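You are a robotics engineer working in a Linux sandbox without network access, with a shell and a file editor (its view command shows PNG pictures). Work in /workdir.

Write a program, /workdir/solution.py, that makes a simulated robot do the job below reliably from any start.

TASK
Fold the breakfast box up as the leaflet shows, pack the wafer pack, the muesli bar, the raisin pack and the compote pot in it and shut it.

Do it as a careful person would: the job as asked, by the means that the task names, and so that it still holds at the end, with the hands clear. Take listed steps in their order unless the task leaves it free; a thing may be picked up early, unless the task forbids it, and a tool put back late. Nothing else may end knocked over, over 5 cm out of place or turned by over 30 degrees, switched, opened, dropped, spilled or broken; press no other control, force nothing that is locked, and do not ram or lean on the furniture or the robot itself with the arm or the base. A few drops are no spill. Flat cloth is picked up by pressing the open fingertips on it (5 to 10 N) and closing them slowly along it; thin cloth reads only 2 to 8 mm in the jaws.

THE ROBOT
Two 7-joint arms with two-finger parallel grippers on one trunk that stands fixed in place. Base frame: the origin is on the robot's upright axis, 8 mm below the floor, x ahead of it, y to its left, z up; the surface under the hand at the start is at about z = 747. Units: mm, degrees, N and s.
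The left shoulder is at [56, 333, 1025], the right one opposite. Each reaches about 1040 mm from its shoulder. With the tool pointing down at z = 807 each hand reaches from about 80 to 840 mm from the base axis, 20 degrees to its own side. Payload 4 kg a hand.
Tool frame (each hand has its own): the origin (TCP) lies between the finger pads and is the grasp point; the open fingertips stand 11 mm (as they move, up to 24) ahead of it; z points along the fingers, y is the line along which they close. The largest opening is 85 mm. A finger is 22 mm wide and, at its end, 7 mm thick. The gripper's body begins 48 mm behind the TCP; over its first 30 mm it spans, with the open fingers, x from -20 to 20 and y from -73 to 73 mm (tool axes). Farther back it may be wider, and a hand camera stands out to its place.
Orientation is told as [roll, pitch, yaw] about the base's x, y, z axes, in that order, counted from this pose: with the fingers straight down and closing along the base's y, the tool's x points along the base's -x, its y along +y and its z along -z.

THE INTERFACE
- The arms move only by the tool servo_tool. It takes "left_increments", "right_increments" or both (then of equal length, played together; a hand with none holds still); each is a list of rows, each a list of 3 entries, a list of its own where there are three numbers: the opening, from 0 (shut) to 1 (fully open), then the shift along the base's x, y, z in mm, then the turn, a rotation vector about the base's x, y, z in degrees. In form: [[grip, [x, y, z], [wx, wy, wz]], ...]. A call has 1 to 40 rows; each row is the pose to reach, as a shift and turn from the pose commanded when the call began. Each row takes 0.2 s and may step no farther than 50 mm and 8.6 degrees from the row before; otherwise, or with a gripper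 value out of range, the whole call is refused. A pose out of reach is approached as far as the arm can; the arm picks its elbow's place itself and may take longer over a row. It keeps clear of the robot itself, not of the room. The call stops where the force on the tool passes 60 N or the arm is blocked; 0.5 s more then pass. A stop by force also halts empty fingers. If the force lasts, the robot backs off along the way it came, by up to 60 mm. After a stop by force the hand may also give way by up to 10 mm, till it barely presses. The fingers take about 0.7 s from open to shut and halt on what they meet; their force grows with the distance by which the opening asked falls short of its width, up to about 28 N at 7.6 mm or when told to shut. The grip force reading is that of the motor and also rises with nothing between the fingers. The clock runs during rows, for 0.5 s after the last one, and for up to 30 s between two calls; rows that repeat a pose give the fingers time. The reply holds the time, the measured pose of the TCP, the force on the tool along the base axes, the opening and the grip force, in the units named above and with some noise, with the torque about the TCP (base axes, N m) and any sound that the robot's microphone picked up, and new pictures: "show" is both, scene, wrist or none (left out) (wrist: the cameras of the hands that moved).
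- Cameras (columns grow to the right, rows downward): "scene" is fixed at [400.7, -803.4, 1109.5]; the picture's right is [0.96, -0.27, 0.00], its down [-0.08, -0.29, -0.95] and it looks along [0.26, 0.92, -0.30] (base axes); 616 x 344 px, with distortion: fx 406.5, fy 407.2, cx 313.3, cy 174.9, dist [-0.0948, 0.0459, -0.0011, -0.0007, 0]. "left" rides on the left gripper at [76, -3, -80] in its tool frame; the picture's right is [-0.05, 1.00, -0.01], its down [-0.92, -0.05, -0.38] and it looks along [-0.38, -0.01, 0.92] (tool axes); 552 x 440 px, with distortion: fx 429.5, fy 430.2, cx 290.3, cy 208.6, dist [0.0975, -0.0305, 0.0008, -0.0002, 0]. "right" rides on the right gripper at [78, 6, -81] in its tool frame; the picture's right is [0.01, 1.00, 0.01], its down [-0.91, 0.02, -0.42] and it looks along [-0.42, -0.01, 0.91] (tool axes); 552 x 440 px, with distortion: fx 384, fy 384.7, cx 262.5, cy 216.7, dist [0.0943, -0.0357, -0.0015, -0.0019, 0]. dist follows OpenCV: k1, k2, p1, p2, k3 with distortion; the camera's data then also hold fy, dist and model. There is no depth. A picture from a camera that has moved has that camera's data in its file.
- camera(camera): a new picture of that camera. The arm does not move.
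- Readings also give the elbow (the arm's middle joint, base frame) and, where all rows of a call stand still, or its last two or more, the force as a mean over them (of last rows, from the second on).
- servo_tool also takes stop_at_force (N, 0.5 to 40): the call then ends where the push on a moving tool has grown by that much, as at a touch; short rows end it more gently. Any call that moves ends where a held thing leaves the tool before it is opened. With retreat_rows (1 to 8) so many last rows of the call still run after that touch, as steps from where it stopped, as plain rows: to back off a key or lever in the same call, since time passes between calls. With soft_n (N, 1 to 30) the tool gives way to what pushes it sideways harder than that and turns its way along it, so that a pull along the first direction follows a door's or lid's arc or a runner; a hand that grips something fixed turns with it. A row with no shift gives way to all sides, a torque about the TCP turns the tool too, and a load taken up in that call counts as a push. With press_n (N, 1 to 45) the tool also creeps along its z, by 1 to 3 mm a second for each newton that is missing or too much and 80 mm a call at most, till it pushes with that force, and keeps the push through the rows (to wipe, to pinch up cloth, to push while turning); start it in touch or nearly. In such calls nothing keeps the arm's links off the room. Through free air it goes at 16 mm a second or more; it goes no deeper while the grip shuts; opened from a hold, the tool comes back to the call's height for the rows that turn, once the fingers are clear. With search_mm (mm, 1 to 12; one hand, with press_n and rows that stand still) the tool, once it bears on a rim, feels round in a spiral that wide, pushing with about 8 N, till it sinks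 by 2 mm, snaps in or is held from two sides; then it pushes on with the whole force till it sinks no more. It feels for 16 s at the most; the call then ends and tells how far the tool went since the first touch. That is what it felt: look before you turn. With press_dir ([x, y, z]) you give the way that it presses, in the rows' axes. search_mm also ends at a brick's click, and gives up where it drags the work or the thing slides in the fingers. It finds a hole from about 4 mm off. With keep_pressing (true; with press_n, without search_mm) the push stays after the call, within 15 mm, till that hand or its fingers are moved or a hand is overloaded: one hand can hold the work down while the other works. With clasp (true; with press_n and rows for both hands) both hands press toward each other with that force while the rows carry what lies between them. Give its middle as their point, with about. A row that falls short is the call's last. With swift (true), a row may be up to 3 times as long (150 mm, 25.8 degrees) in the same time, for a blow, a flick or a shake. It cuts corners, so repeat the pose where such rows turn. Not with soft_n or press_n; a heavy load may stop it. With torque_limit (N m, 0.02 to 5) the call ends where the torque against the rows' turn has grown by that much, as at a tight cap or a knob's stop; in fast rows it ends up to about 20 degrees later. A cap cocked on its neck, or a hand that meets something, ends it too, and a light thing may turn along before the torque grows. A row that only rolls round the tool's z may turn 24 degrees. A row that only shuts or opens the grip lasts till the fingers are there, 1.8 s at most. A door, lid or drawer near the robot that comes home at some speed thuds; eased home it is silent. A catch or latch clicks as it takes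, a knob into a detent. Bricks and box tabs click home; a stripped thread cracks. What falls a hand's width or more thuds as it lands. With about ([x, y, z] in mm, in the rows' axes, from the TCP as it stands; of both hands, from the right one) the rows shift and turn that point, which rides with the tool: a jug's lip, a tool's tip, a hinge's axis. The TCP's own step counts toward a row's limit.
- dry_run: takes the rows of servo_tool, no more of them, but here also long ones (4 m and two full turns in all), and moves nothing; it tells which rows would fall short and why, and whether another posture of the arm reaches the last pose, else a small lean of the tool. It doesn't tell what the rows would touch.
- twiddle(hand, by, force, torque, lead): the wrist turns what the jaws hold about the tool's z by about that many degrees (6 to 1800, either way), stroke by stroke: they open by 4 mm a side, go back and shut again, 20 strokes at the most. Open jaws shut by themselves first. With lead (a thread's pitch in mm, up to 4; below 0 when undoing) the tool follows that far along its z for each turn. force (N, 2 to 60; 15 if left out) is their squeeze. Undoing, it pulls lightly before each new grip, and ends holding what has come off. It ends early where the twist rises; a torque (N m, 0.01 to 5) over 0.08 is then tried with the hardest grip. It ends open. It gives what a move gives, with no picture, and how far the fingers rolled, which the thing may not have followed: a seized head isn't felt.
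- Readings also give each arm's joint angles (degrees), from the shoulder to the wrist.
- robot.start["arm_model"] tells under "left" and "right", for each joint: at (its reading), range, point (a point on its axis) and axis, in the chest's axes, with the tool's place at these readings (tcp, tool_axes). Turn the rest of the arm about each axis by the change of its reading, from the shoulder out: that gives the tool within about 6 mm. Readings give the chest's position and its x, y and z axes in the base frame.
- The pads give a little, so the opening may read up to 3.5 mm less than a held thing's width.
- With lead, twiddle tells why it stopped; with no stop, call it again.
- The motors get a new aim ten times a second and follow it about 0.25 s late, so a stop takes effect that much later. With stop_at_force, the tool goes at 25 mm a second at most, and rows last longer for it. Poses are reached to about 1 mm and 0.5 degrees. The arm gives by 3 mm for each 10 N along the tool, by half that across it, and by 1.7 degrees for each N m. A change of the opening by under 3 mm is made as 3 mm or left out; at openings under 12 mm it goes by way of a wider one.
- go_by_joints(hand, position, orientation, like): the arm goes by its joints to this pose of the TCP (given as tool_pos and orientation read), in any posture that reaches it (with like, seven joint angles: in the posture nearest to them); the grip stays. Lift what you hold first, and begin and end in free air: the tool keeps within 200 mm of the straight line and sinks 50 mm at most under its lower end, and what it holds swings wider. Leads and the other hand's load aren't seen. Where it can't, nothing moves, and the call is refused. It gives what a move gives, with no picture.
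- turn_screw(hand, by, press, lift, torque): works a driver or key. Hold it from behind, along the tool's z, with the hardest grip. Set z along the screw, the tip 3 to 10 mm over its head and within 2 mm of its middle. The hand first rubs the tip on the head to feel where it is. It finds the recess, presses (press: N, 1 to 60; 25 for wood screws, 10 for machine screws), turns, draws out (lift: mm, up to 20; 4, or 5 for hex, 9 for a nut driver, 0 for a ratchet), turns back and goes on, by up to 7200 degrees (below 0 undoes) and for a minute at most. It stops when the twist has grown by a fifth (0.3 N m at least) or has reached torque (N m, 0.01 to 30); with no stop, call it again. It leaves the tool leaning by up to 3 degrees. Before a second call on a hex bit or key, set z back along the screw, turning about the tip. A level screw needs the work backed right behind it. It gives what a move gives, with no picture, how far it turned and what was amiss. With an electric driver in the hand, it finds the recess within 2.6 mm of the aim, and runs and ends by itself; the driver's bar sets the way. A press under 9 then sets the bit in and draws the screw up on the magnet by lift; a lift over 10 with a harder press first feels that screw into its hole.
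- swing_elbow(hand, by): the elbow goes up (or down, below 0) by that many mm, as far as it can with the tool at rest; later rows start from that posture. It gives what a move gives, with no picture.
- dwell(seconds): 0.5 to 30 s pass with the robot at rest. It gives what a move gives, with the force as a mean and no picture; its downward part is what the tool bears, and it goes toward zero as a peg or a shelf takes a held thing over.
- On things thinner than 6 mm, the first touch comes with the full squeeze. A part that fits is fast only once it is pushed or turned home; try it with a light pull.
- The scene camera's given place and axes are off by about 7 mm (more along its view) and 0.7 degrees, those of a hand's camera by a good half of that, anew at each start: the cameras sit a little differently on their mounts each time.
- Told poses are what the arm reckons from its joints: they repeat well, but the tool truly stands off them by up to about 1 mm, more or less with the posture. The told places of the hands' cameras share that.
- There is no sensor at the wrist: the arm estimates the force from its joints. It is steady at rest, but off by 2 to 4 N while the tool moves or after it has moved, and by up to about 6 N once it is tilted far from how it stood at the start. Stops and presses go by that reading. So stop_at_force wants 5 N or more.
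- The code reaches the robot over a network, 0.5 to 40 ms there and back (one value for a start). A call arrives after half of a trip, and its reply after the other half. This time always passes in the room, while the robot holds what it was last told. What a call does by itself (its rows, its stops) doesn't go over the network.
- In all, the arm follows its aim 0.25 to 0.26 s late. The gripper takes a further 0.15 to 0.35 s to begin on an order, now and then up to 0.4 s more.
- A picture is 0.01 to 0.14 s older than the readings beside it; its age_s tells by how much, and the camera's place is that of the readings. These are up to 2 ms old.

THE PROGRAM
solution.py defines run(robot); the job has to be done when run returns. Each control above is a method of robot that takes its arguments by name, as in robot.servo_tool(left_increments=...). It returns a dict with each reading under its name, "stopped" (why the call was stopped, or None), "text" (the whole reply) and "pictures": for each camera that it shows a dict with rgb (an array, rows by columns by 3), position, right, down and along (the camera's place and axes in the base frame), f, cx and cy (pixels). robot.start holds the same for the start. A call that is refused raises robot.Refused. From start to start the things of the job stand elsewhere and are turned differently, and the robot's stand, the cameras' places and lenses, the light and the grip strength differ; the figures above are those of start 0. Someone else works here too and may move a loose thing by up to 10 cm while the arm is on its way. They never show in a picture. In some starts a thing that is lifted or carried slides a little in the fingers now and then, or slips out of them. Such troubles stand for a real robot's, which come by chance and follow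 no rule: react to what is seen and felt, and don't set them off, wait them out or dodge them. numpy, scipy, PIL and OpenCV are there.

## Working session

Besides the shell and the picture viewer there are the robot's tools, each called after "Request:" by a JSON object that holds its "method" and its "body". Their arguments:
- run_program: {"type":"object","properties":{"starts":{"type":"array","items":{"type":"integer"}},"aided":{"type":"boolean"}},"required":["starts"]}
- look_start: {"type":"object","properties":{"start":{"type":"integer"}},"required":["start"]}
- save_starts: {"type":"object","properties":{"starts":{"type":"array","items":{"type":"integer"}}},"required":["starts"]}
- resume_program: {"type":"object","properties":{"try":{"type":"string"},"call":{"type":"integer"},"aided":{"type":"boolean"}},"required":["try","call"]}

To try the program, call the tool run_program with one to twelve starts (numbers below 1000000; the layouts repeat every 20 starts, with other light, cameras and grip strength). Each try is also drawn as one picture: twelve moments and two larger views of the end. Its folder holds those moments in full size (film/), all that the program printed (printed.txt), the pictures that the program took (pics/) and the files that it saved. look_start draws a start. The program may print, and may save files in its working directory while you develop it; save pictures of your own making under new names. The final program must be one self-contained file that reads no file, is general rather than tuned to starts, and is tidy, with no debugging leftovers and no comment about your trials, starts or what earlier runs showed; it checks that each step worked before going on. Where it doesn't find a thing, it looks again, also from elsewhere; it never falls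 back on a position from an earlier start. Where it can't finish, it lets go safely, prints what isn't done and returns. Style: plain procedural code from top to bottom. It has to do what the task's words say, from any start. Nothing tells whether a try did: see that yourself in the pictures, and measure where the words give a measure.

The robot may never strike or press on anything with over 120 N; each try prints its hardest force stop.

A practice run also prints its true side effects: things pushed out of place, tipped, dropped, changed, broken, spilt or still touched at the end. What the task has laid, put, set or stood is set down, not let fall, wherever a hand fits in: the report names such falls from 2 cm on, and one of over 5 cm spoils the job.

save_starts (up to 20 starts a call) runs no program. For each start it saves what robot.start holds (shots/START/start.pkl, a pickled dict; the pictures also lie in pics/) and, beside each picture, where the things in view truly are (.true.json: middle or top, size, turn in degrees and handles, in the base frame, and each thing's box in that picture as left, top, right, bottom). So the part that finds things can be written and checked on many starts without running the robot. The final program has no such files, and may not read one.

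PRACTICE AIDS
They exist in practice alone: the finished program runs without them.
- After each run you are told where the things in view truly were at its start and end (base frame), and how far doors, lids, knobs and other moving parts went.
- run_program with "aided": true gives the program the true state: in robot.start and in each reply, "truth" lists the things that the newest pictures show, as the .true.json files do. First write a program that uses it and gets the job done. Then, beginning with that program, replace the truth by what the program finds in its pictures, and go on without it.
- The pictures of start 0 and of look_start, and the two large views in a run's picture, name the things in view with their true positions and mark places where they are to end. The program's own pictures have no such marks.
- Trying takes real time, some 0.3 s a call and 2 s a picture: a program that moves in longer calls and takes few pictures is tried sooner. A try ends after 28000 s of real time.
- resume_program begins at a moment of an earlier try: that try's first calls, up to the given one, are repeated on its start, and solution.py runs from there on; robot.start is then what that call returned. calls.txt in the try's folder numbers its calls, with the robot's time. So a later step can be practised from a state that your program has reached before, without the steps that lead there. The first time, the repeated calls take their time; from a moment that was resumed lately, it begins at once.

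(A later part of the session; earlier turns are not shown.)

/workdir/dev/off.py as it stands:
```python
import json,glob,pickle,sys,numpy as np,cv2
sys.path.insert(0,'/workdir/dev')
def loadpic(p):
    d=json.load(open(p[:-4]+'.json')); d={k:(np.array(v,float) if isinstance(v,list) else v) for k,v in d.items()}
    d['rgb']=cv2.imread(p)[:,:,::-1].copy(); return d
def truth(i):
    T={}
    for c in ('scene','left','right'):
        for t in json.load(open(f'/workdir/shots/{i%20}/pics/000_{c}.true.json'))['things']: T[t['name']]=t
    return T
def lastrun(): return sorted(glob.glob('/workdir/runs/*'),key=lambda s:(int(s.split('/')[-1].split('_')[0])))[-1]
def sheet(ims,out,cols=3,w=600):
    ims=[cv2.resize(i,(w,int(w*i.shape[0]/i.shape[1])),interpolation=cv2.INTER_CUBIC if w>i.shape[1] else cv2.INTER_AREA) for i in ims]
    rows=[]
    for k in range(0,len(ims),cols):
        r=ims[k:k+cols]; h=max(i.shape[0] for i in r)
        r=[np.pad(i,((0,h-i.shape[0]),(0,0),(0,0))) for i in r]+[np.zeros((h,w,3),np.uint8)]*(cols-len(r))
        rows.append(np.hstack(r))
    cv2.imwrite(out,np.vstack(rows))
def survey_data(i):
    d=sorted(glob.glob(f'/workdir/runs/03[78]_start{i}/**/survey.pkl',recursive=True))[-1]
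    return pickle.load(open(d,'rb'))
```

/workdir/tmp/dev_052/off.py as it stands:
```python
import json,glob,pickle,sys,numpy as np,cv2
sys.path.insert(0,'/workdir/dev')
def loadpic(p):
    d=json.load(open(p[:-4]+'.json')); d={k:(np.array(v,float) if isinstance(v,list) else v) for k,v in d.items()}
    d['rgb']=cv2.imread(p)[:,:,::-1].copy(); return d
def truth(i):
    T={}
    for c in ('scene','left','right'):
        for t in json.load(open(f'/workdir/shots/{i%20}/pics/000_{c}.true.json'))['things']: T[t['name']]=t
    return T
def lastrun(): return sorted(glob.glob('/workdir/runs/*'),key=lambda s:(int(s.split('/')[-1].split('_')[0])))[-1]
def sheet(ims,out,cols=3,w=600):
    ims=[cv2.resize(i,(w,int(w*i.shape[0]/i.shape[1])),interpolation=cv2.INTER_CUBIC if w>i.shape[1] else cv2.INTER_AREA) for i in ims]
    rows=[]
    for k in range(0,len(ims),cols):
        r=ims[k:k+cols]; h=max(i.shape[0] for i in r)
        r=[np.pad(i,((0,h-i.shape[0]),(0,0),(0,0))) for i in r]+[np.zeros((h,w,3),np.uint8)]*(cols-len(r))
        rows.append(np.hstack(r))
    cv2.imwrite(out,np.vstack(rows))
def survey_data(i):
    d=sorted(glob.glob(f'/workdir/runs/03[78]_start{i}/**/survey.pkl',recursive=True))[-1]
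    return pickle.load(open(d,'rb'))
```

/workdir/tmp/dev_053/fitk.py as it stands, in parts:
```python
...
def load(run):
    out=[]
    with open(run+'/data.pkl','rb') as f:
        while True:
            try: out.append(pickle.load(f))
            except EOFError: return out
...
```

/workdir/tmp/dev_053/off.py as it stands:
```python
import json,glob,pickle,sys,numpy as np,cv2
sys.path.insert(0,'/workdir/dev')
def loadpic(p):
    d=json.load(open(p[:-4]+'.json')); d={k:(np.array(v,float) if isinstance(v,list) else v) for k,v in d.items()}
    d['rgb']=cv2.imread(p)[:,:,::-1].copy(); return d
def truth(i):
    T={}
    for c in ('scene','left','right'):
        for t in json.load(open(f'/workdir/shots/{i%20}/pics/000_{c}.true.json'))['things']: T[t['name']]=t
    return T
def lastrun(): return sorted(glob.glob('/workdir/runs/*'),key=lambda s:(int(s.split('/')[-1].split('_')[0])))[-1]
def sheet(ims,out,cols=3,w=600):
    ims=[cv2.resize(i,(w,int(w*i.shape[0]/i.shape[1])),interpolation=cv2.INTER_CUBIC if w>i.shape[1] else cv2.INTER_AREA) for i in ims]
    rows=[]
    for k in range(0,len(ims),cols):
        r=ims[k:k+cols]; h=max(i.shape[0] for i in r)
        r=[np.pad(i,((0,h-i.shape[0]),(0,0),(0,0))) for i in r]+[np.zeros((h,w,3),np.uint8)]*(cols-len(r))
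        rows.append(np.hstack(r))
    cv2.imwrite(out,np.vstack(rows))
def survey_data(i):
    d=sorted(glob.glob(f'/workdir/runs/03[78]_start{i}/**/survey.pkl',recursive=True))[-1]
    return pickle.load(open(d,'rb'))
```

```bash
cd /workdir && cat G; echo; cat R; WD=200 ./G '^(f|!!|!h|==|XX)' '055_start13' | head -90
```

```text
#!/bin/bash
# G pattern [run] : grep logs of the last (or given) run
r=${2:-$(ls /workdir/runs | sort -n | tail -1 | cut -d_ -f1)}
for d in $(ls -d /workdir/runs/${r} /workdir/runs/${r}_* 2>/dev/null| sort -V); do echo "# $(basename $d)"; grep -E "$1" $d/log.txt | cut -c1-${WD:-170}; done

#!/usr/bin/env python3
# R [run] : short report of each try
import sys,glob,re,os,pickle,numpy as np
r=sys.argv[1] if len(sys.argv)>1 else sorted(os.listdir('/workdir/runs'))[-1].split('_')[0]
for d in sorted(glob.glob(f'/workdir/runs/{r}*'),key=lambda s:[int(x) for x in re.findall(r'\d+',s)]):
    L=open(d+'/log.txt').read().split('\n'); s=os.path.basename(d)+' '+([l for l in L if l.startswith('==')] or [''])[-1][3:]
    last={}
    for l in L:
        m=re.match(r'f see_packed\S* c\d+ (\w+) +q=([\d.]+) .*uv\[(.*?), (.*?)\]',l)
        if m: last[m[1]]=f"{m[1][0]}({float(m[3]):.0f},{float(m[4]):.0f})"
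    s+=' '+' '.join(last.values())+' picks%d finds%d'%(sum(l.startswith('m pick_up:21') or l.startswith('m pick_up:22') for l in L),sum(l.startswith('m stand_back:1<find_food') for l in L))
    s+=' minq%.2f'%min(float(x) for l in L if l.startswith('b look') for x in re.findall(r'q=([\d.]+)',l))
    s+=' A '+','.join(re.findall(r' (-?[\d.]+)(?: true.*)?$',l)[0] for l in L if l.startswith('a '))
    s+=' shutq'+str(max([x for l in L if l.startswith('f shut') for x in re.findall(r'q=(-?[\d.]+)',l)],default=''))
    print(s)
    for l in L:
        if l.startswith('XX') or l.startswith('!!') and not re.search('feel_table|click, click',l):
            print('   ',re.sub(r'; the commanded.*|approached as far as the arm can: row \d+ |\(1 is at the shoulder\)|on the tool changed by as much as was asked','',l)[:150])
# 055_start13
!! feel_table:3<survey:25 stopped in row 15 (right hand): the force on the tool changed by as much as was asked; the commanded pose now lies on the row's line, as far along as the tool got
f spot_food:2<survey:33 c31 wafer  q=1.14 [501, 310, 135, 98, 44] uv[86.0, 334.0] err [0.8, 1.0] w-0.1
f spot_food:2<survey:33 c31 wafer  q=1.14 [501, 310, 135, 98, 44] uv[86.0, 334.0] err [0.8, 1.0] w-0.1
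f spot_food:2<survey:33 c31 muesli q=0.88 [699, 400, 303, 109, 33] uv[303.0, 318.6] err [-0.2, 1.0] w-0.8
f spot_food:2<survey:33 c31 muesli q=0.88 [699, 400, 303, 109, 33] uv[303.0, 318.6] err [-0.2, 1.0] w-0.8
f spot_food:2<survey:33 c31 compot q=1.21 [528, -305, 0, 50, 50] uv[-183.6, -219.2] err [-0.0, 1.2] w0.1
f spot_food:2<survey:33 c31 raisin q=0.98 [934, -455, 227, 58, 40] uv[101.6, -544.8] err [-0.0, 2.2] w-0.4
== survey c32 t=72
f pick_up:8<park:3 c34 wafer  q=1.22 [501, 310, 135, 96, 43] uv[86.0, 334.0] err [0.8, 1.0] w-0.7
f pick_up:8<park:3 c88 muesli q=1.17 [700, 399, 302, 109, 33] uv[303.3, 317.5] err [0.6, 0.2] w-0.8
f pick_up:8<park:3 c142 compot q=1.27 [527, -305, 0, 50, 50] uv[-184.3, -218.8] err [-0.8, 1.2] w0.1
== make_room c213 t=306
!! true_up:5<look_at_box:16 right hand out of reach, approached as far as the arm can: row 1 (row 1: joint 4 at its end (1 is at the shoulder); short by 4.0 mm and 1.0 degrees)
== slide_blank c224 t=330
!h crease:14<fold_sides_and_ears:2 stopped in row 5 (left hand): the held thing left the tool; the commanded pose is now the measured one
!h crease:14<fold_sides_and_ears:2 stopped in row 8 (left hand): the held thing left the tool; the commanded pose is now the measured one
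!h crease:14<fold_sides_and_ears:5 stopped in row 4 (right hand): the held thing left the tool; the commanded pose is now the measured one
!h crease:14<fold_sides_and_ears:5 stopped in row 8 (right hand): the held thing left the tool; the commanded pose is now the measured one
== fold_sides_and_ears c304 t=503
!! roll_front_wall:29<fold_front_wall:3 heard: click, click
== fold_front_wall c342 t=577
!h crease:17<fold_wings_and_flap:3 stopped in row 4 (right hand): the held thing left the tool; the commanded pose is now the measured one
!h crease:14<fold_wings_and_flap:5 stopped in row 11 (right hand): the held thing left the tool; the commanded pose is now the measured one
!h crease:14<fold_wings_and_flap:5 stopped in row 11 (right hand): the held thing left the tool; the commanded pose is now the measured one
== fold_wings_and_flap c386 t=663
== raise_lid c410 t=719
f pick_up:8<pack:4 c414 wafer  q=1.19 [465, 483, 180, 96, 43] uv[-56.4, 396.5] err [-0.2, 1.2] w-0.7
f see_packed:3<pack:14 c456 wafer  q=1.19 [507, 90, 272, 98, 44] uv[-31.6, 2.2] err [0.1, 1.1] w-0.1
f see_packed:3<shove:4 c458 wafer  q=1.19 [507, 90, 272, 98, 44] uv[-31.5, 2.2] err [0.1, 1.1] w-0.1
f see_packed:3<shove:4 c463 wafer  q=1.20 [482, 88, 273, 98, 44] uv[-49.8, 1.9] err [0.8, 1.3] w-0.1
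f see_packed:3<shove:4 c468 wafer  q=1.20 [476, 88, 273, 98, 44] uv[-55.5, 2.3] err [0.6, 1.1] w-0.1
f pick_up:8<pack:4 c471 muesli q=1.21 [699, 485, 0, 109, 33] uv[191.5, 384.9] err [0.2, 0.8] w-0.8
!h set_down:4<pack:11 stopped in row 9 (left hand): the held thing left the tool; the commanded pose is now the measured one
!! set_down:4<pack:11 stopped in row 9 (left hand): the held thing left the tool; the commanded pose is now the measured one
f see_packed:3<pack:14 c524 muesli q=0.02 [628, 279, 6, 105, 32] uv[109.0, 184.0] err [-35.5, -95.5] w-1.8
f spot_food:2<close_up:6 c527 muesli q=0.82 [664, 374, 28, 107, 33] uv[150.1, 276.2] err [-0.0, -1.0] w-1.3
f spot_food:2<close_up:6 c527 muesli q=0.82 [664, 374, 28, 107, 33] uv[150.1, 276.2] err [-0.0, -1.0] w-1.3
f pick_up:8<pack:4 c531 muesli q=1.21 [664, 375, 28, 109, 33] uv[150.6, 277.4] err [0.4, 0.2] w-0.8
f see_packed:3<pack:14 c585 muesli q=1.15 [567, 92, 93, 109, 33] uv[36.4, 0.9] err [0.2, 1.2] w-0.8
f see_packed:3<shove:4 c587 muesli q=1.14 [567, 92, 93, 109, 33] uv[36.4, 1.0] err [0.2, 1.2] w-0.8
f see_packed:3<shove:4 c592 muesli q=1.14 [592, 94, 93, 109, 33] uv[61.1, 0.7] err [0.2, 0.6] w-0.8
f see_packed:3<shove:4 c594 muesli q=1.13 [592, 94, 93, 109, 33] uv[61.0, 0.7] err [0.2, 0.6] w-0.8
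f see_packed:3<shove:4 c596 wafer  q=1.21 [476, 88, 273, 98, 44] uv[-55.8, 2.1] err [0.6, 1.1] w-0.1
f pick_up:8<park:3 c599 raisin q=1.15 [933, -457, 227, 57, 39] uv[368.7, -568.9] err [-0.8, 0.2] w-1.1
!! pick_up:6<pack:4 right hand out of reach, approached as far as the arm can: row 1 (row 1: joint 6, 7 at its end (1 is at the shoulder); short by 19.0 mm and 5.0 degrees)
f pick_up:8<pack:4 c653 raisin q=1.05 [708, -453, 270, 57, 39] uv[144.2, -551.6] err [-1.0, 1.2] w-1.1
!! pick_up:17<pack:4 right hand out of reach, approached as far as the arm can: row 1 (row 1: joint 6, 7 at its end (1 is at the shoulder); short by 14.0 mm and 3.0 degrees)
!! pick_up:18<pack:4 right hand out of reach, approached as far as the arm can: row 1 (row 1: joint 6, 7 at its end (1 is at the shoulder); short by 3.0 mm and 1.0 degrees)
!! release:4<pick_up:24 right hand out of reach, approached as far as the arm can: row 2 (row 2: joint 6, 7 at its end (1 is at the shoulder); short by 11.0 mm and 1.0 degrees)
f spot_food:2<close_up:6 c686 raisin q=1.08 [709, -453, 270, 57, 39] uv[145.3, -552.0] err [0.2, 0.8] w-1.1
!! pick_up:6<pack:4 right hand out of reach, approached as far as the arm can: row 1 (row 1: joint 6, 7 at its end (1 is at the shoulder); short by 20.0 mm and 6.0 degrees)
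f pick_up:8<pack:4 c700 raisin q=1.02 [708, -452, 270, 57, 39] uv[144.6, -551.2] err [-0.6, 1.6] w-1.1
!! pick_up:17<pack:4 right hand out of reach, approached as far as the arm can: row 1 (row 1: joint 6, 7 at its end (1 is at the shoulder); short by 12.0 mm and 3.0 degrees)
!! pick_up:18<pack:4 right hand out of reach, approached as far as the arm can: row 1 (row 1: joint 7 at its end (1 is at the shoulder); short by 3.0 mm and 1.0 degrees)
!! release:4<pick_up:24 right hand out of reach, approached as far as the arm can: row 1 (row 1: joint 6, 7 at its end (1 is at the shoulder); short by 12.0 mm and 1.0 degrees)
f spot_food:2<close_up:6 c739 raisin q=1.09 [709, -453, 270, 57, 39] uv[145.3, -552.0] err [0.2, 0.8] w-1.1
!! pick_up:6<pack:4 right hand out of reach, approached as far as the arm can: row 1 (row 1: joint 6, 7 at its end (1 is at the shoulder); short by 20.0 mm and 5.0 degrees)
f pick_up:8<pack:4 c753 raisin q=1.04 [708, -453, 270, 57, 39] uv[143.7, -552.0] err [-1.4, 0.8] w-1.1
!! pick_up:17<pack:4 right hand out of reach, approached as far as the arm can: row 1 (row 1: joint 6, 7 at its end (1 is at the shoulder); short by 14.0 mm and 3.0 degrees)
!! pick_up:18<pack:4 right hand out of reach, approached as far as the arm can: row 1 (row 1: joint 6, 7 at its end (1 is at the shoulder); short by 3.0 mm and 1.0 degrees)
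!! release:4<pick_up:24 right hand out of reach, approached as far as the arm can: row 1 (row 1: joint 6, 7 at its end (1 is at the shoulder); short by 12.0 mm and 1.0 degrees)
f spot_food:2<close_up:6 c788 raisin q=1.09 [709, -453, 270, 58, 40] uv[145.3, -552.0] err [0.2, 0.8] w-0.4
!! pick_up:6<pack:4 right hand out of reach, approached as far as the arm can: row 1 (row 1: joint 6, 7 at its end (1 is at the shoulder); short by 20.0 mm and 6.0 degrees)
f pick_up:8<pack:4 c802 raisin q=1.03 [708, -453, 270, 57, 39] uv[143.7, -552.0] err [-1.4, 0.8] w-1.1
!! pick_up:17<pack:4 right hand out of reach, approached as far as the arm can: row 1 (row 1: joint 6, 7 at its end (1 is at the shoulder); short by 14.0 mm and 3.0 degrees)
!! pick_up:18<pack:4 right hand out of reach, approached as far as the arm can: row 1 (row 1: joint 6, 7 at its end (1 is at the shoulder); short by 4.0 mm and 1.0 degrees)
!! release:4<pick_up:24 right hand out of reach, approached as far as the arm can: row 1 (row 1: joint 6, 7 at its end (1 is at the shoulder); short by 12.0 mm and 1.0 degrees)
f spot_food:2<close_up:6 c838 raisin q=1.09 [709, -453, 270, 58, 40] uv[145.3, -552.0] err [0.2, 0.8] w-0.4
!! pick_up:6<pack:4 right hand out of reach, approached as far as the arm can: row 1 (row 1: joint 6, 7 at its end (1 is at the shoulder); short by 20.0 mm and 6.0 degrees)
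f pick_up:8<pack:4 c852 raisin q=1.02 [708, -453, 270, 58, 40] uv[144.5, -552.0] err [-0.6, 0.8] w-0.4
!! pick_up:17<pack:4 right hand out of reach, approached as far as the arm can: row 1 (row 1: joint 6, 7 at its end (1 is at the shoulder); short by 14.0 mm and 3.0 degrees)
!! pick_up:18<pack:4 right hand out of reach, approached as far as the arm can: row 1 (row 1: joint 6, 7 at its end (1 is at the shoulder); short by 3.0 mm and 1.0 degrees)
!! release:4<pick_up:24 right hand out of reach, approached as far as the arm can: row 1 (row 1: joint 6, 7 at its end (1 is at the shoulder); short by 11.0 mm and 1.0 degrees)
f spot_food:2<close_up:6 c888 raisin q=1.08 [709, -453, 270, 58, 40] uv[145.3, -552.0] err [0.2, 0.8] w-0.4
!! pick_up:6<pack:4 right hand out of reach, approached as far as the arm can: row 1 (row 1: joint 6, 7 at its end (1 is at the shoulder); short by 20.0 mm and 6.0 degrees)
f pick_up:8<pack:4 c902 raisin q=1.03 [708, -453, 270, 57, 39] uv[144.5, -552.0] err [-0.6, 0.8] w-1.1
!! pick_up:17<pack:4 right hand out of reach, approached as far as the arm can: row 1 (row 1: joint 6, 7 at its end (1 is at the shoulder); short by 11.0 mm and 3.0 degrees)
!! pick_up:18<pack:4 right hand out of reach, approached as far as the arm can: row 1 (row 1: joint 6, 7 at its end (1 is at the shoulder); short by 4.0 mm and 2.0 degrees)
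!! release:4<pick_up:24 right hand out of reach, approached as far as the arm can: row 2 (row 2: joint 6, 7 at its end (1 is at the shoulder); short by 11.0 mm and 1.0 degrees)
f spot_food:2<close_up:6 c936 raisin q=1.08 [709, -452, 270, 58, 40] uv[145.4, -551.3] err [0.2, 1.6] w-0.4
!! pick_up:6<pack:4 right hand out of reach, approached as far as the arm can: row 1 (row 1: joint 6, 7 at its end (1 is at the shoulder); short by 20.0 mm and 6.0 degrees)
f pick_up:8<pack:4 c950 raisin q=1.03 [708, -453, 270, 57, 39] uv[144.5, -552.0] err [-0.6, 0.8] w-1.1
!! pick_up:17<pack:4 right hand out of reach, approached as far as the arm can: row 1 (row 1: joint 6, 7 at its end (1 is at the shoulder); short by 14.0 mm and 3.0 degrees)
!! pick_up:18<pack:4 right hand out of reach, approached as far as the arm can: row 1 (row 1: joint 6, 7 at its end (1 is at the shoulder); short by 3.0 mm and 1.0 degrees)
!! release:4<pick_up:24 right hand out of reach, approached as far as the arm can: row 1 (row 1: joint 6, 7 at its end (1 is at the shoulder); short by 13.0 mm and 1.0 degrees)
f spot_food:2<close_up:6 c986 raisin q=1.08 [709, -453, 270, 57, 39] uv[144.9, -552.0] err [-0.2, 0.8] w-1.1
!! pick_up:6<pack:4 right hand out of reach, approached as far as the arm can: row 1 (row 1: joint 6, 7 at its end (1 is at the shoulder); short by 20.0 mm and 6.0 degrees)
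f pick_up:8<pack:4 c1000 raisin q=1.03 [708, -453, 270, 57, 39] uv[144.1, -552.0] err [-1.0, 0.8] w-1.1
!! pick_up:17<pack:4 right hand out of reach, approached as far as the arm can: row 1 (row 1: joint 6, 7 at its end (1 is at the shoulder); short by 14.0 mm and 3.0 degrees)
```

View /workdir/runs/055_start13/film.png

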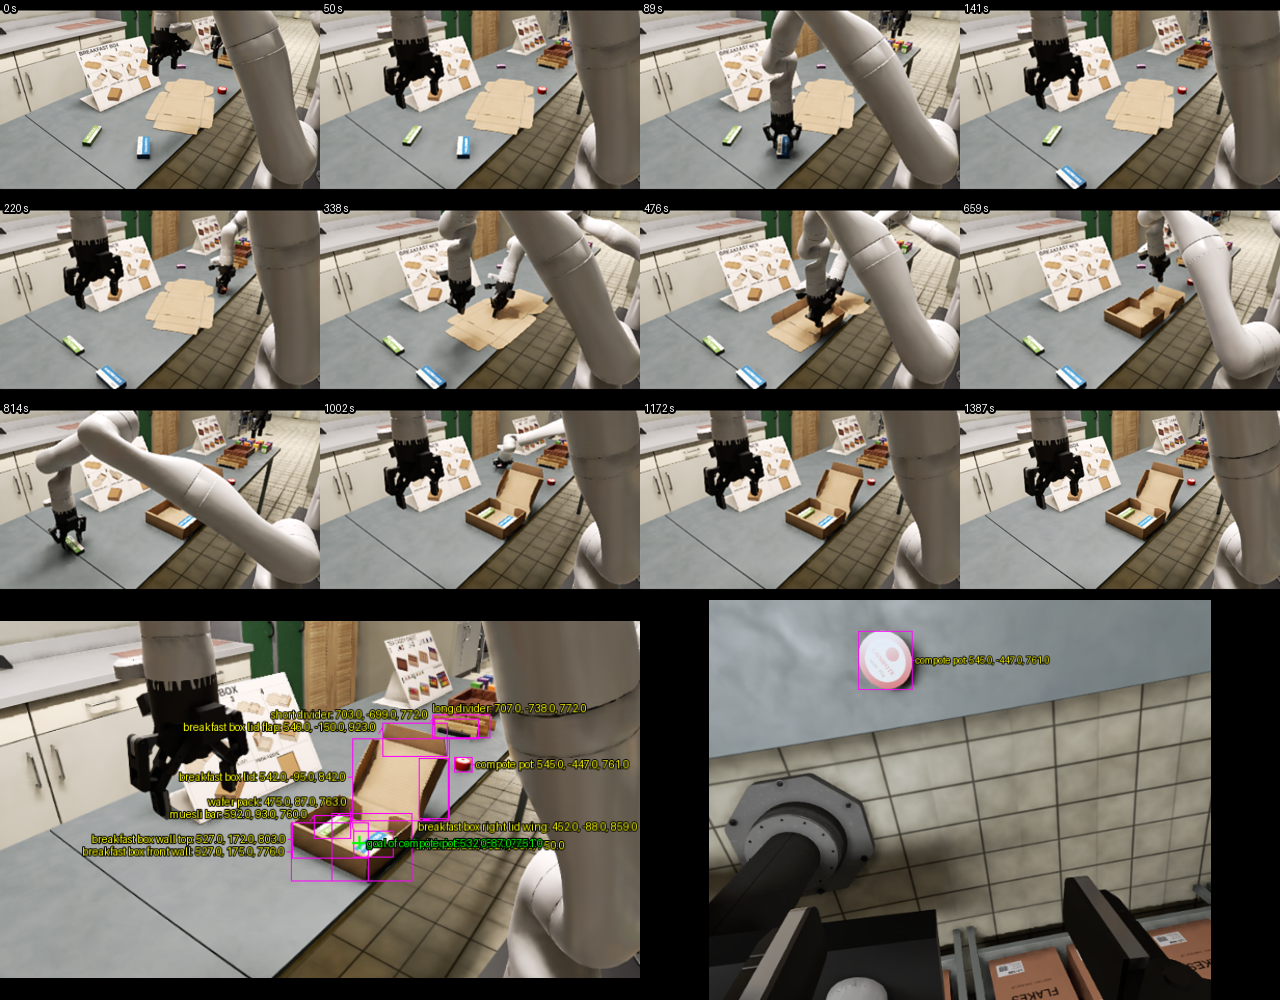

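```bash
cd /workdir && cat dev/lab2.py; python3 - <<'E'
import pickle,glob,numpy as np
def takes(d):
    out=[]
    with open(d+'/takes.pkl','rb') as f:
        while True:
            try: out.append(pickle.load(f))
            except EOFError: return out
for t in takes('runs/055_start13'):
    if 590<t['call']<760: print(t['call'],t['where'],t['last']['right_joint angles'],t['last']['right_tool_pos'],t['last']['right_orientation'])
st=pickle.load(open('shots/0/start.pkl','rb')); print(st['arm_model']['right']['range'])
for d in sorted(glob.glob('runs/05[35]_*')):
    T=takes(d)
    for h in ('left','right'):
        J=np.array([t['last'][h+'_joint angles'] for t in T]); print(d[5:],h[0],J.min(0).round().astype(int).tolist(),J.max(0).round().astype(int).tolist())
E
```

```text
import sys,time,zlib,types; sys.path.insert(0,'/workdir/dev')
from off import *
for f in ('core','see','j1','j2'): exec(compile(open(f'/workdir/dev/{f}.py').read(),f'/workdir/dev/{f}.py','exec'))
def state(run,stage):
    S.clear(); S.update(pickle.loads(zlib.decompress(open(f'/workdir/runs/{run}/state_{stage}.pkl','rb').read())))
def takes(run):
    out=[]
    with open(f'/workdir/runs/{run}/takes.pkl','rb') as f:
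        while True:
            try: out.append(pickle.load(f))
            except EOFError: return out
def restore(t):
    import copy
    S.update(copy.deepcopy(t['S'])); S['last']=t['last']
    if 'box' in S: set_box(*S['box'])
    p=dict(t['pic']); p['rgb']=cv2.imdecode(t['png'],1); p['position']=p['told'][0]; p['right'],p['down'],p['along']=p['told'][1]
    return prepared(p,t['camera'])
def draw_box(p,k=2,col=(0,0,255),im=None,only=None):
    im=cv2.resize(p['rgb'][:,:,::-1],None,fx=k,fy=k,interpolation=cv2.INTER_CUBIC) if im is None else im
    for n,c in folded(S['angles']).items():
        if only is None or n in only: cv2.polylines(im,[np.round(((project(p,world(c[len(c)//2:]))+.5)*k-.5)*16).clip(-1e5,1e5).astype(np.int32)],True,col,1,cv2.LINE_AA,4)
    return im
def true_name(n):
    far,near=('left','right') if S['front']=='left' else ('right','left')
    return 'breakfast box '+n.replace('far',far).replace('near',near).replace('wing','lid wing').replace('flap','lid flap')
def map_image():
    im=np.dstack([S['top']*150+S['inside']*40]*3).astype(np.uint8)
    if 'busy' in S: im[S['busy'],2]+=60
    for c in folded({}).values(): cv2.polylines(im,[to_map(world(c)).astype(np.int32)],True,(0,90,160),1)
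    for n,p in S['food'].items(): cv2.fillConvexPoly(im,cv2.convexHull(to_map(food_corners(n,p)).astype(np.int32)),(255,0,0))
    for h in HANDS: cv2.circle(im,tuple(map(int,to_map(shoulder(h)))),330,(0,160,0),1)
    return im[::-1,::-1].copy()
def show(pairs,cols=2,w=640,fit=True):
    ims=[]
    for run,call in pairs:
        state(run,'survey'); t=[t for t in takes(run) if t['call']==call][0]; p=restore(t)
        if fit: print(run,call,round(fit_box([p]),2),{k:round(v) for k,v in S['angles'].items()})
        im=draw_box(p); m=outline_matches(p,3)
        for q in m[1]: cv2.circle(im,tuple(map(int,q*2+.5)),2,(0,255,0),-1)
        im[cv2.resize(p['open'],None,fx=2,fy=2)<.5]//=2; ims.append(im)
    sheet(ims,'/workdir/tmp/a.png',cols,w)
592 look_at_box:17<see_packed:2 [-64.9, 34.8, -75.6, 84.2, 33.5, 86.4, -10.0] [460.1, -486.3, 1049.4] [-0.2, 0.2, 180.0]
594 look_at_box:17<see_packed:2 [-64.9, 34.8, -75.6, 84.2, 33.5, 86.4, -10.0] [460.0, -486.3, 1049.5] [-0.2, 0.2, 180.0]
596 look_at_box:17<see_packed:2 [-64.9, 34.8, -75.6, 84.2, 33.5, 86.4, -10.0] [460.0, -486.3, 1049.5] [-0.2, 0.2, 180.0]
599 pick_up:8<park:3 [-4.2, 75.2, -29.8, 35.0, 79.3, 54.2, -79.0] [927.6, -449.2, 845.8] [-0.2, 48.1, 136.8]
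653 pick_up:8<pack:4 [17.1, 79.6, 115.5, 73.4, 92.8, -116.7, -175.4] [608.0, -466.1, 923.6] [-0.4, 0.5, 125.4]
686 close_up:6<find_food:7 [50.6, 49.6, 103.6, 112.3, 97.6, -64.9, -116.0] [603.4, -404.1, 1021.7] [0.1, 38.9, 169.9]
700 pick_up:8<pack:4 [16.7, 79.4, 115.2, 72.8, 92.8, -117.0, -175.1] [608.2, -466.9, 924.5] [-0.5, 0.1, 125.8]
739 close_up:6<find_food:7 [49.5, 52.8, 106.4, 111.9, 96.1, -69.5, -115.9] [603.8, -404.3, 1021.8] [0.1, 38.6, 170.0]
753 pick_up:8<pack:4 [16.9, 79.5, 115.4, 73.0, 92.9, -116.7, -175.5] [608.3, -466.8, 924.4] [-0.4, 0.4, 125.5]
[[-175.0, 175.0], [-126.0, 126.0], [-175.0, 175.0], [2.0, 145.0], [-175.0, 175.0], [-117.0, 117.0], [-175.0, 175.0]]
053_start0 l [-45, -5, -40, 54, -21, 26, -94] [31, 51, 21, 111, 24, 97, 101]
053_start0 r [-58, -2, -66, 33, -19, 18, -105] [51, 69, 58, 101, 37, 98, 44]
053_start1 l [-59, -4, -65, 53, -21, 22, -98] [40, 50, 25, 115, 24, 96, 53]
053_start1 r [-56, -6, -68, 53, -20, 15, -98] [37, 54, 57, 117, 50, 99, 64]
053_start2 l [-61, -3, -71, 39, -18, 20, -95] [31, 65, 54, 112, 42, 97, 56]
053_start2 r [-38, 2, -38, 34, -34, 27, -96] [42, 66, 35, 111, 28, 99, 49]
053_start3 l [-59, -6, -62, 37, -17, 31, -104] [34, 61, 24, 104, 24, 99, 48]
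053_start3 r [-37, 2, -32, 42, -27, 26, -88] [28, 63, 58, 94, 22, 98, 58]
053_start4 l [-33, 3, -24, 43, -29, 29, -85] [36, 62, 34, 106, 19, 98, 76]
053_start4 r [-46, -9, -43, 35, -21, 25, -99] [41, 66, 48, 109, 17, 96, 54]
053_start5 l [-55, 4, -51, 35, -20, 33, -91] [37, 67, 33, 104, 26, 98, 64]
053_start5 r [-44, 1, -38, 34, -19, 24, -95] [33, 66, 56, 96, 25, 100, 55]
053_start6 l [-62, 4, -67, 41, -19, 21, -100] [50, 59, 34, 115, 28, 99, 42]
053_start6 r [-41, 4, -32, 33, -30, 15, -90] [25, 66, 57, 104, 23, 99, 55]
053_start7 l [-54, -6, -56, 48, -18, 29, -99] [27, 60, 22, 107, 20, 96, 54]
053_start7 r [-54, 4, -58, 44, -19, 19, -102] [59, 57, 56, 104, 33, 98, 76]
053_start8 l [-52, -8, -52, 58, -22, 22, -109] [35, 54, 24, 115, 32, 96, 54]
053_start8 r [-39, 6, -29, 41, -47, 16, -104] [55, 51, 57, 125, 26, 100, 97]
053_start9 l [-41, 2, -47, 32, -21, 20, -98] [44, 52, 33, 124, 13, 97, 47]
053_start9 r [-62, 5, -71, 40, -19, 14, -91] [24, 56, 55, 120, 44, 100, 50]
055_start10 l [-62, -4, -75, 52, -22, 15, -116] [46, 56, 22, 129, 39, 98, 44]
055_start10 r [-60, 5, -69, 42, -67, 9, -93] [29, 50, 17, 138, 35, 100, 62]
055_start11 l [-64, -6, -79, 57, -20, 18, -127] [39, 52, 22, 123, 36, 96, 33]
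055_start11 r [-40, -1, -30, 41, -79, 30, -102] [47, 47, 46, 120, 21, 100, 103]
055_start12 l [-61, -5, -70, 45, -20, 18, -112] [38, 60, 22, 119, 24, 96, 39]
055_start12 r [-75, -5, -113, 52, -23, 31, -109] [48, 82, 46, 130, 86, 98, 63]
055_start13 l [-51, 3, -49, 42, -18, 31, -99] [45, 60, 32, 106, 26, 97, 50]
055_start13 r [-65, 0, -76, 2, 0, -117, -176] [51, 80, 116, 112, 98, 116, 58]
055_start14 l [-58, -5, -69, 37, -62, 20, -93] [20, 70, 22, 114, 41, 97, 62]
055_start14 r [-40, -5, -47, 14, -28, 27, -105] [38, 58, 30, 112, 18, 111, 47]
055_start15 l [-36, 1, -28, 2, -32, 35, -84] [35, 64, 26, 102, 22, 112, 69]
055_start15 r [-55, -7, -59, 34, -63, 26, -110] [48, 72, 20, 112, 47, 98, 71]
055_start16 l [-71, -3, -94, 53, -16, 15, -123] [48, 69, 23, 124, 63, 96, 32]
055_start16 r [-46, -11, -44, 58, -47, 27, -100] [45, 50, 52, 134, 19, 97, 64]
055_start17 l [-61, -5, -65, 7, -18, 32, -111] [40, 63, 23, 103, 26, 110, 46]
055_start17 r [-42, -1, -50, 49, -67, 26, -93] [16, 58, 21, 104, 20, 98, 54]
055_start18 l [-64, -3, -78, 48, -18, 23, -107] [47, 64, 23, 115, 43, 96, 43]
055_start18 r [-53, -1, -61, 49, -69, 15, -92] [28, 53, 19, 118, 31, 97, 61]
055_start19 l [-58, -5, -65, 55, -22, 21, -99] [33, 56, 23, 115, 23, 96, 53]
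055_start19 r [-56, 4, -62, 44, -66, 16, -102] [48, 58, 28, 113, 34, 99, 52]
```

```bash
cd /workdir && awk '/== raise_lid/{f=1} f' runs/055_start14/log.txt | grep -v 'm squeeze' | cut -c1-190 | grep -n '' | sed -n '30,95p'
```

```text
30:m pick_up:21<pack:4 c460 t=804 l[284.6, -539.7, 19.6] F[-1, 1, -2] o29.6 g3
31:!h set_down:4<pack:11 stopped in row 21 (left hand): the held thing left the tool; the commanded pose is now the measured one
32:m set_down:4<pack:11 c465 t=812 l[124.2, -188.6, 210.7] F[-1, 1, 0] o28.9 g0
33:!! set_down:4<pack:11 heard: thud
34:!! set_down:4<pack:11 stopped in row 21 (left hand): the held thing left the tool; the commanded pose is now the measured one
35:m release:2<put_by:6 c470 t=818 l[124.4, -188.7, 211.5] F[-1, 1, 0] o37.6 g0
36:m release:4<put_by:6 c471 t=819 l[124.6, -188.9, 282.1] F[1, 1, 0] o37.6 g0
37:m stand_back:1<pack:13 c472 t=823 l[-42.4, -577.2, 289.4] F[-1, 1, 0] o85.2 g0
38:m look_at_box:16<see_packed:2 c473 t=826 r[38.3, 99.7, 291.2] F[-1, 1, -1] o85.2 g0
39:b look_at_box:18<see_packed:2 c474 q=0.87 [503.8, -92.4, 180.1] box[2.2, 0.6, 0.7] -0.1
40:f see_packed:3<pack:14 c474 muesli q=0.93 [650, 134, 301, 106, 32] uv[146.7, -226.1] err [0.1, -8.0] w2.2
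41:m stand_back:1<find_food:2 c475 t=830 l[-42.8, -578.1, 289.3] F[-1, 1, -1] o85.2 g0 r[-45.3, 395.0, 289.3] F[0, -1, -1] o85.2 g0
42:m close_up:5<find_food:7 c476 t=834 l[20.3, -210.4, 269.8] F[0, 0, 0] o85.2 g0
43:f spot_food:2<close_up:6 c477 muesli q=0.89 [651, 141, 301, 99, 30] uv[147.4, -233.3] err [0.8, -0.8] w0.3
44:f spot_food:2<close_up:6 c477 muesli q=0.89 [651, 141, 301, 99, 30] uv[147.4, -233.3] err [0.8, -0.8] w0.3
45:m stand_back:1<close_up:7 c478 t=839 l[-42.4, -577.4, 289.1] F[1, 0, -1] o85.2 g0
46:m stand_back:1<pack:3 c479 t=840 l[-42.3, -577.4, 289.1] F[1, 0, -1] o85.2 g0 r[-45.3, 394.8, 289.3] F[0, 0, -2] o85.2 g0
47:m pick_up:6<pack:4 c480 t=844 l[148.6, -233.8, 90.6] F[-1, -1, 1] o85.2 g0
48:f pick_up:8<pack:4 c481 muesli q=1.18 [649, 142, 302, 99, 30] uv[145.4, -234.1] err [-1.2, -0.0] w0.3
49:m pick_up:17<pack:4 c482 t=846 l[144.8, -233.9, 38.3] F[0, 2, 0] o46.4 g0
50:m pick_up:18<pack:4 c483 t=847 l[145.9, -233.7, 10.7] F[-1, 0, -1] o46.4 g0
51:!h squeeze:6<pick_up:19 stopped in row 5 (left hand): the held thing left the tool; the commanded pose is now the measured one
52:m pick_up:21<pack:4 c521 t=895 l[145.4, -234.0, 20.6] F[0, 0, -1] o30.4 g3
53:m set_down:4<pack:11 c526 t=904 l[38.0, -0.3, 42.6] F[0, 0, 1] o30.0 g2
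54:m set_down:7<pack:11 c531 t=911 l[38.2, -0.7, 15.8] F[-1, -1, 1] o30.0 g3
55:!! set_down:7<pack:11 stopped in row 7 (left hand): the force on the tool changed by as much as was asked; the commanded pose now lies on the row's line, as far along as the tool got
56:m release:2<put_by:6 c532 t=912 l[37.7, 0.1, 17.1] F[-1, 0, 1] o38.7 g0
57:m release:4<put_by:6 c533 t=914 l[38.3, -0.5, 86.9] F[0, 2, 0] o38.7 g0
58:m stand_back:1<pack:13 c534 t=918 l[-43.9, -577.6, 289.0] F[0, 1, 1] o85.2 g0
59:m look_at_box:16<see_packed:2 c535 t=921 r[38.7, 97.7, 290.9] F[-1, 1, -1] o85.2 g0
60:b look_at_box:18<see_packed:2 c536 q=0.00 [493.2, -84.6, 176.5] Rbe=83 Bw=33 box[2.2, 39.4, 0.7] -0.5
61:b look_at_box:23<see_packed:2 c536 q=0.87 [490.9, -125.0, 176.2] box[2.0, -1.1, 0.7] -0.2
62:m look_at_box:16<see_packed:2 c537 t=922 r[45.4, 42.4, 329.1] F[1, 1, -3] o85.2 g0
63:b look_at_box:18<see_packed:2 c538 q=0.90 [491.2, -125.4, 176.4] box[1.7, -1.6, 0.7] -0.4
64:f see_packed:3<pack:14 c538 muesli q=1.11 [541, -92, 270, 99, 30] uv[47.5, -36.2] err [-2.1, 0.7] w0.3
65:m look_at_box:16<see_packed:2 c539 t=925 r[38.7, 96.7, 290.2] F[1, 1, -1] o85.2 g0
66:b look_at_box:18<see_packed:2 c540 q=0.87 [491.3, -123.3, 176.5] Bw=29 box[1.8, 0.6, 0.7] -0.5
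67:f see_packed:3<shove:4 c540 muesli q=1.13 [541, -92, 270, 99, 30] uv[47.6, -34.8] err [-2.1, 1.5] w0.3
68:m shove:11<pack_food:4 c541 t=929 r[12.2, -34.8, 9.5] F[0, 0, -2] o40.4 g0
69:m shove:12<pack_food:4 c542 t=931 r[33.0, -35.4, 9.8] F[-1, 1, 0] o40.4 g0
70:m shove:13<pack_food:4 c543 t=933 r[33.1, -35.2, 69.2] F[-1, 1, -1] o40.4 g0
71:m look_at_box:16<see_packed:2 c544 t=935 r[38.1, 97.5, 290.5] F[1, 0, -1] o85.2 g0
72:b look_at_box:18<see_packed:2 c545 q=0.85 [491.3, -123.5, 176.4] box[1.7, 0.4, 0.7] -0.4
73:f see_packed:3<shove:4 c545 muesli q=1.05 [555, -94, 266, 99, 30] uv[61.6, -33.8] err [-2.1, 0.5] w0.3
74:m look_at_box:16<see_packed:2 c546 t=936 r[38.3, 97.2, 289.8] F[1, 0, -1] o85.2 g0
75:b look_at_box:18<see_packed:2 c547 q=0.86 [491.3, -123.4, 176.5] box[1.7, 0.4, 0.7] -0.5
76:f see_packed:3<shove:4 c547 muesli q=1.05 [555, -93, 266, 99, 30] uv[61.6, -34.6] err [-2.1, 1.3] w0.3
77:m look_at_box:16<see_packed:2 c548 t=938 r[38.2, 97.2, 289.9] F[1, 0, -1] o85.2 g0
78:b look_at_box:18<see_packed:2 c549 q=0.91 [491.3, -123.4, 176.5] box[1.7, 0.5, 0.7] -0.5
79:f see_packed:3<shove:4 c549 wafer  q=1.19 [440, -119, 87, 96, 43] uv[-51.8, -1.7] err [-1.2, 0.4] w-0.7
80:m shove:11<pack_food:5 c550 t=941 r[-12.9, -2.1, 7.9] F[-1, 2, -1] o40.0 g0
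81:m shove:12<pack_food:5 c551 t=943 r[-19.7, -2.1, 8.7] F[0, 1, 0] o40.0 g0
82:m shove:13<pack_food:5 c552 t=944 r[-20.1, -1.7, 69.2] F[-1, 2, -2] o40.0 g0
83:m look_at_box:16<see_packed:2 c553 t=946 r[38.7, 98.4, 290.3] F[0, 1, -1] o84.8 g0
84:b look_at_box:18<see_packed:2 c554 q=0.89 [491.6, -123.3, 176.4] box[1.5, 0.6, 0.7] -0.4
85:f see_packed:3<shove:4 c554 wafer  q=1.18 [434, -118, 86, 96, 43] uv[-57.4, -2.1] err [-0.6, 1.4] w-0.7
86:m stand_back:1<pack:3 c555 t=948 l[-69.9, -604.9, 289.1] F[-1, 0, 0] o85.2 g0 r[-9.4, 363.8, 287.7] F[0, 1, -1] o84.8 g0
87:m pick_up:6<pack:4 c556 t=952 r[202.9, 275.3, 87.8] F[1, 2, 0] o84.8 g0
88:f pick_up:8<pack:4 c557 raisin q=1.06 [678, -413, 293, 56, 38] uv[204.1, 277.7] err [-2.0, -0.2] w-0.7
89:m pick_up:17<pack:4 c558 t=953 r[203.4, 277.3, 36.3] F[-1, 0, -1] o54.9 g0
90:m pick_up:18<pack:4 c559 t=955 r[203.6, 277.7, 8.3] F[-1, 0, -1] o54.9 g0
91:!h squeeze:6<pick_up:19 stopped in row 5 (right hand): the held thing left the tool; the commanded pose is now the measured one
92:m pick_up:21<pack:4 c597 t=1002 r[204.0, 277.6, 17.6] F[0, 0, -2] o38.4 g4
93:m set_down:4<pack:11 c602 t=1010 r[5.6, -49.8, 40.4] F[0, 1, 0] o38.4 g4
94:m set_down:7<pack:11 c607 t=1016 r[5.5, -49.9, 9.2] F[0, 1, 1] o38.4 g4
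95:m release:2<put_by:6 c608 t=1018 r[5.7, -49.9, 9.3] F[0, 0, -1] o47.2 g0
```

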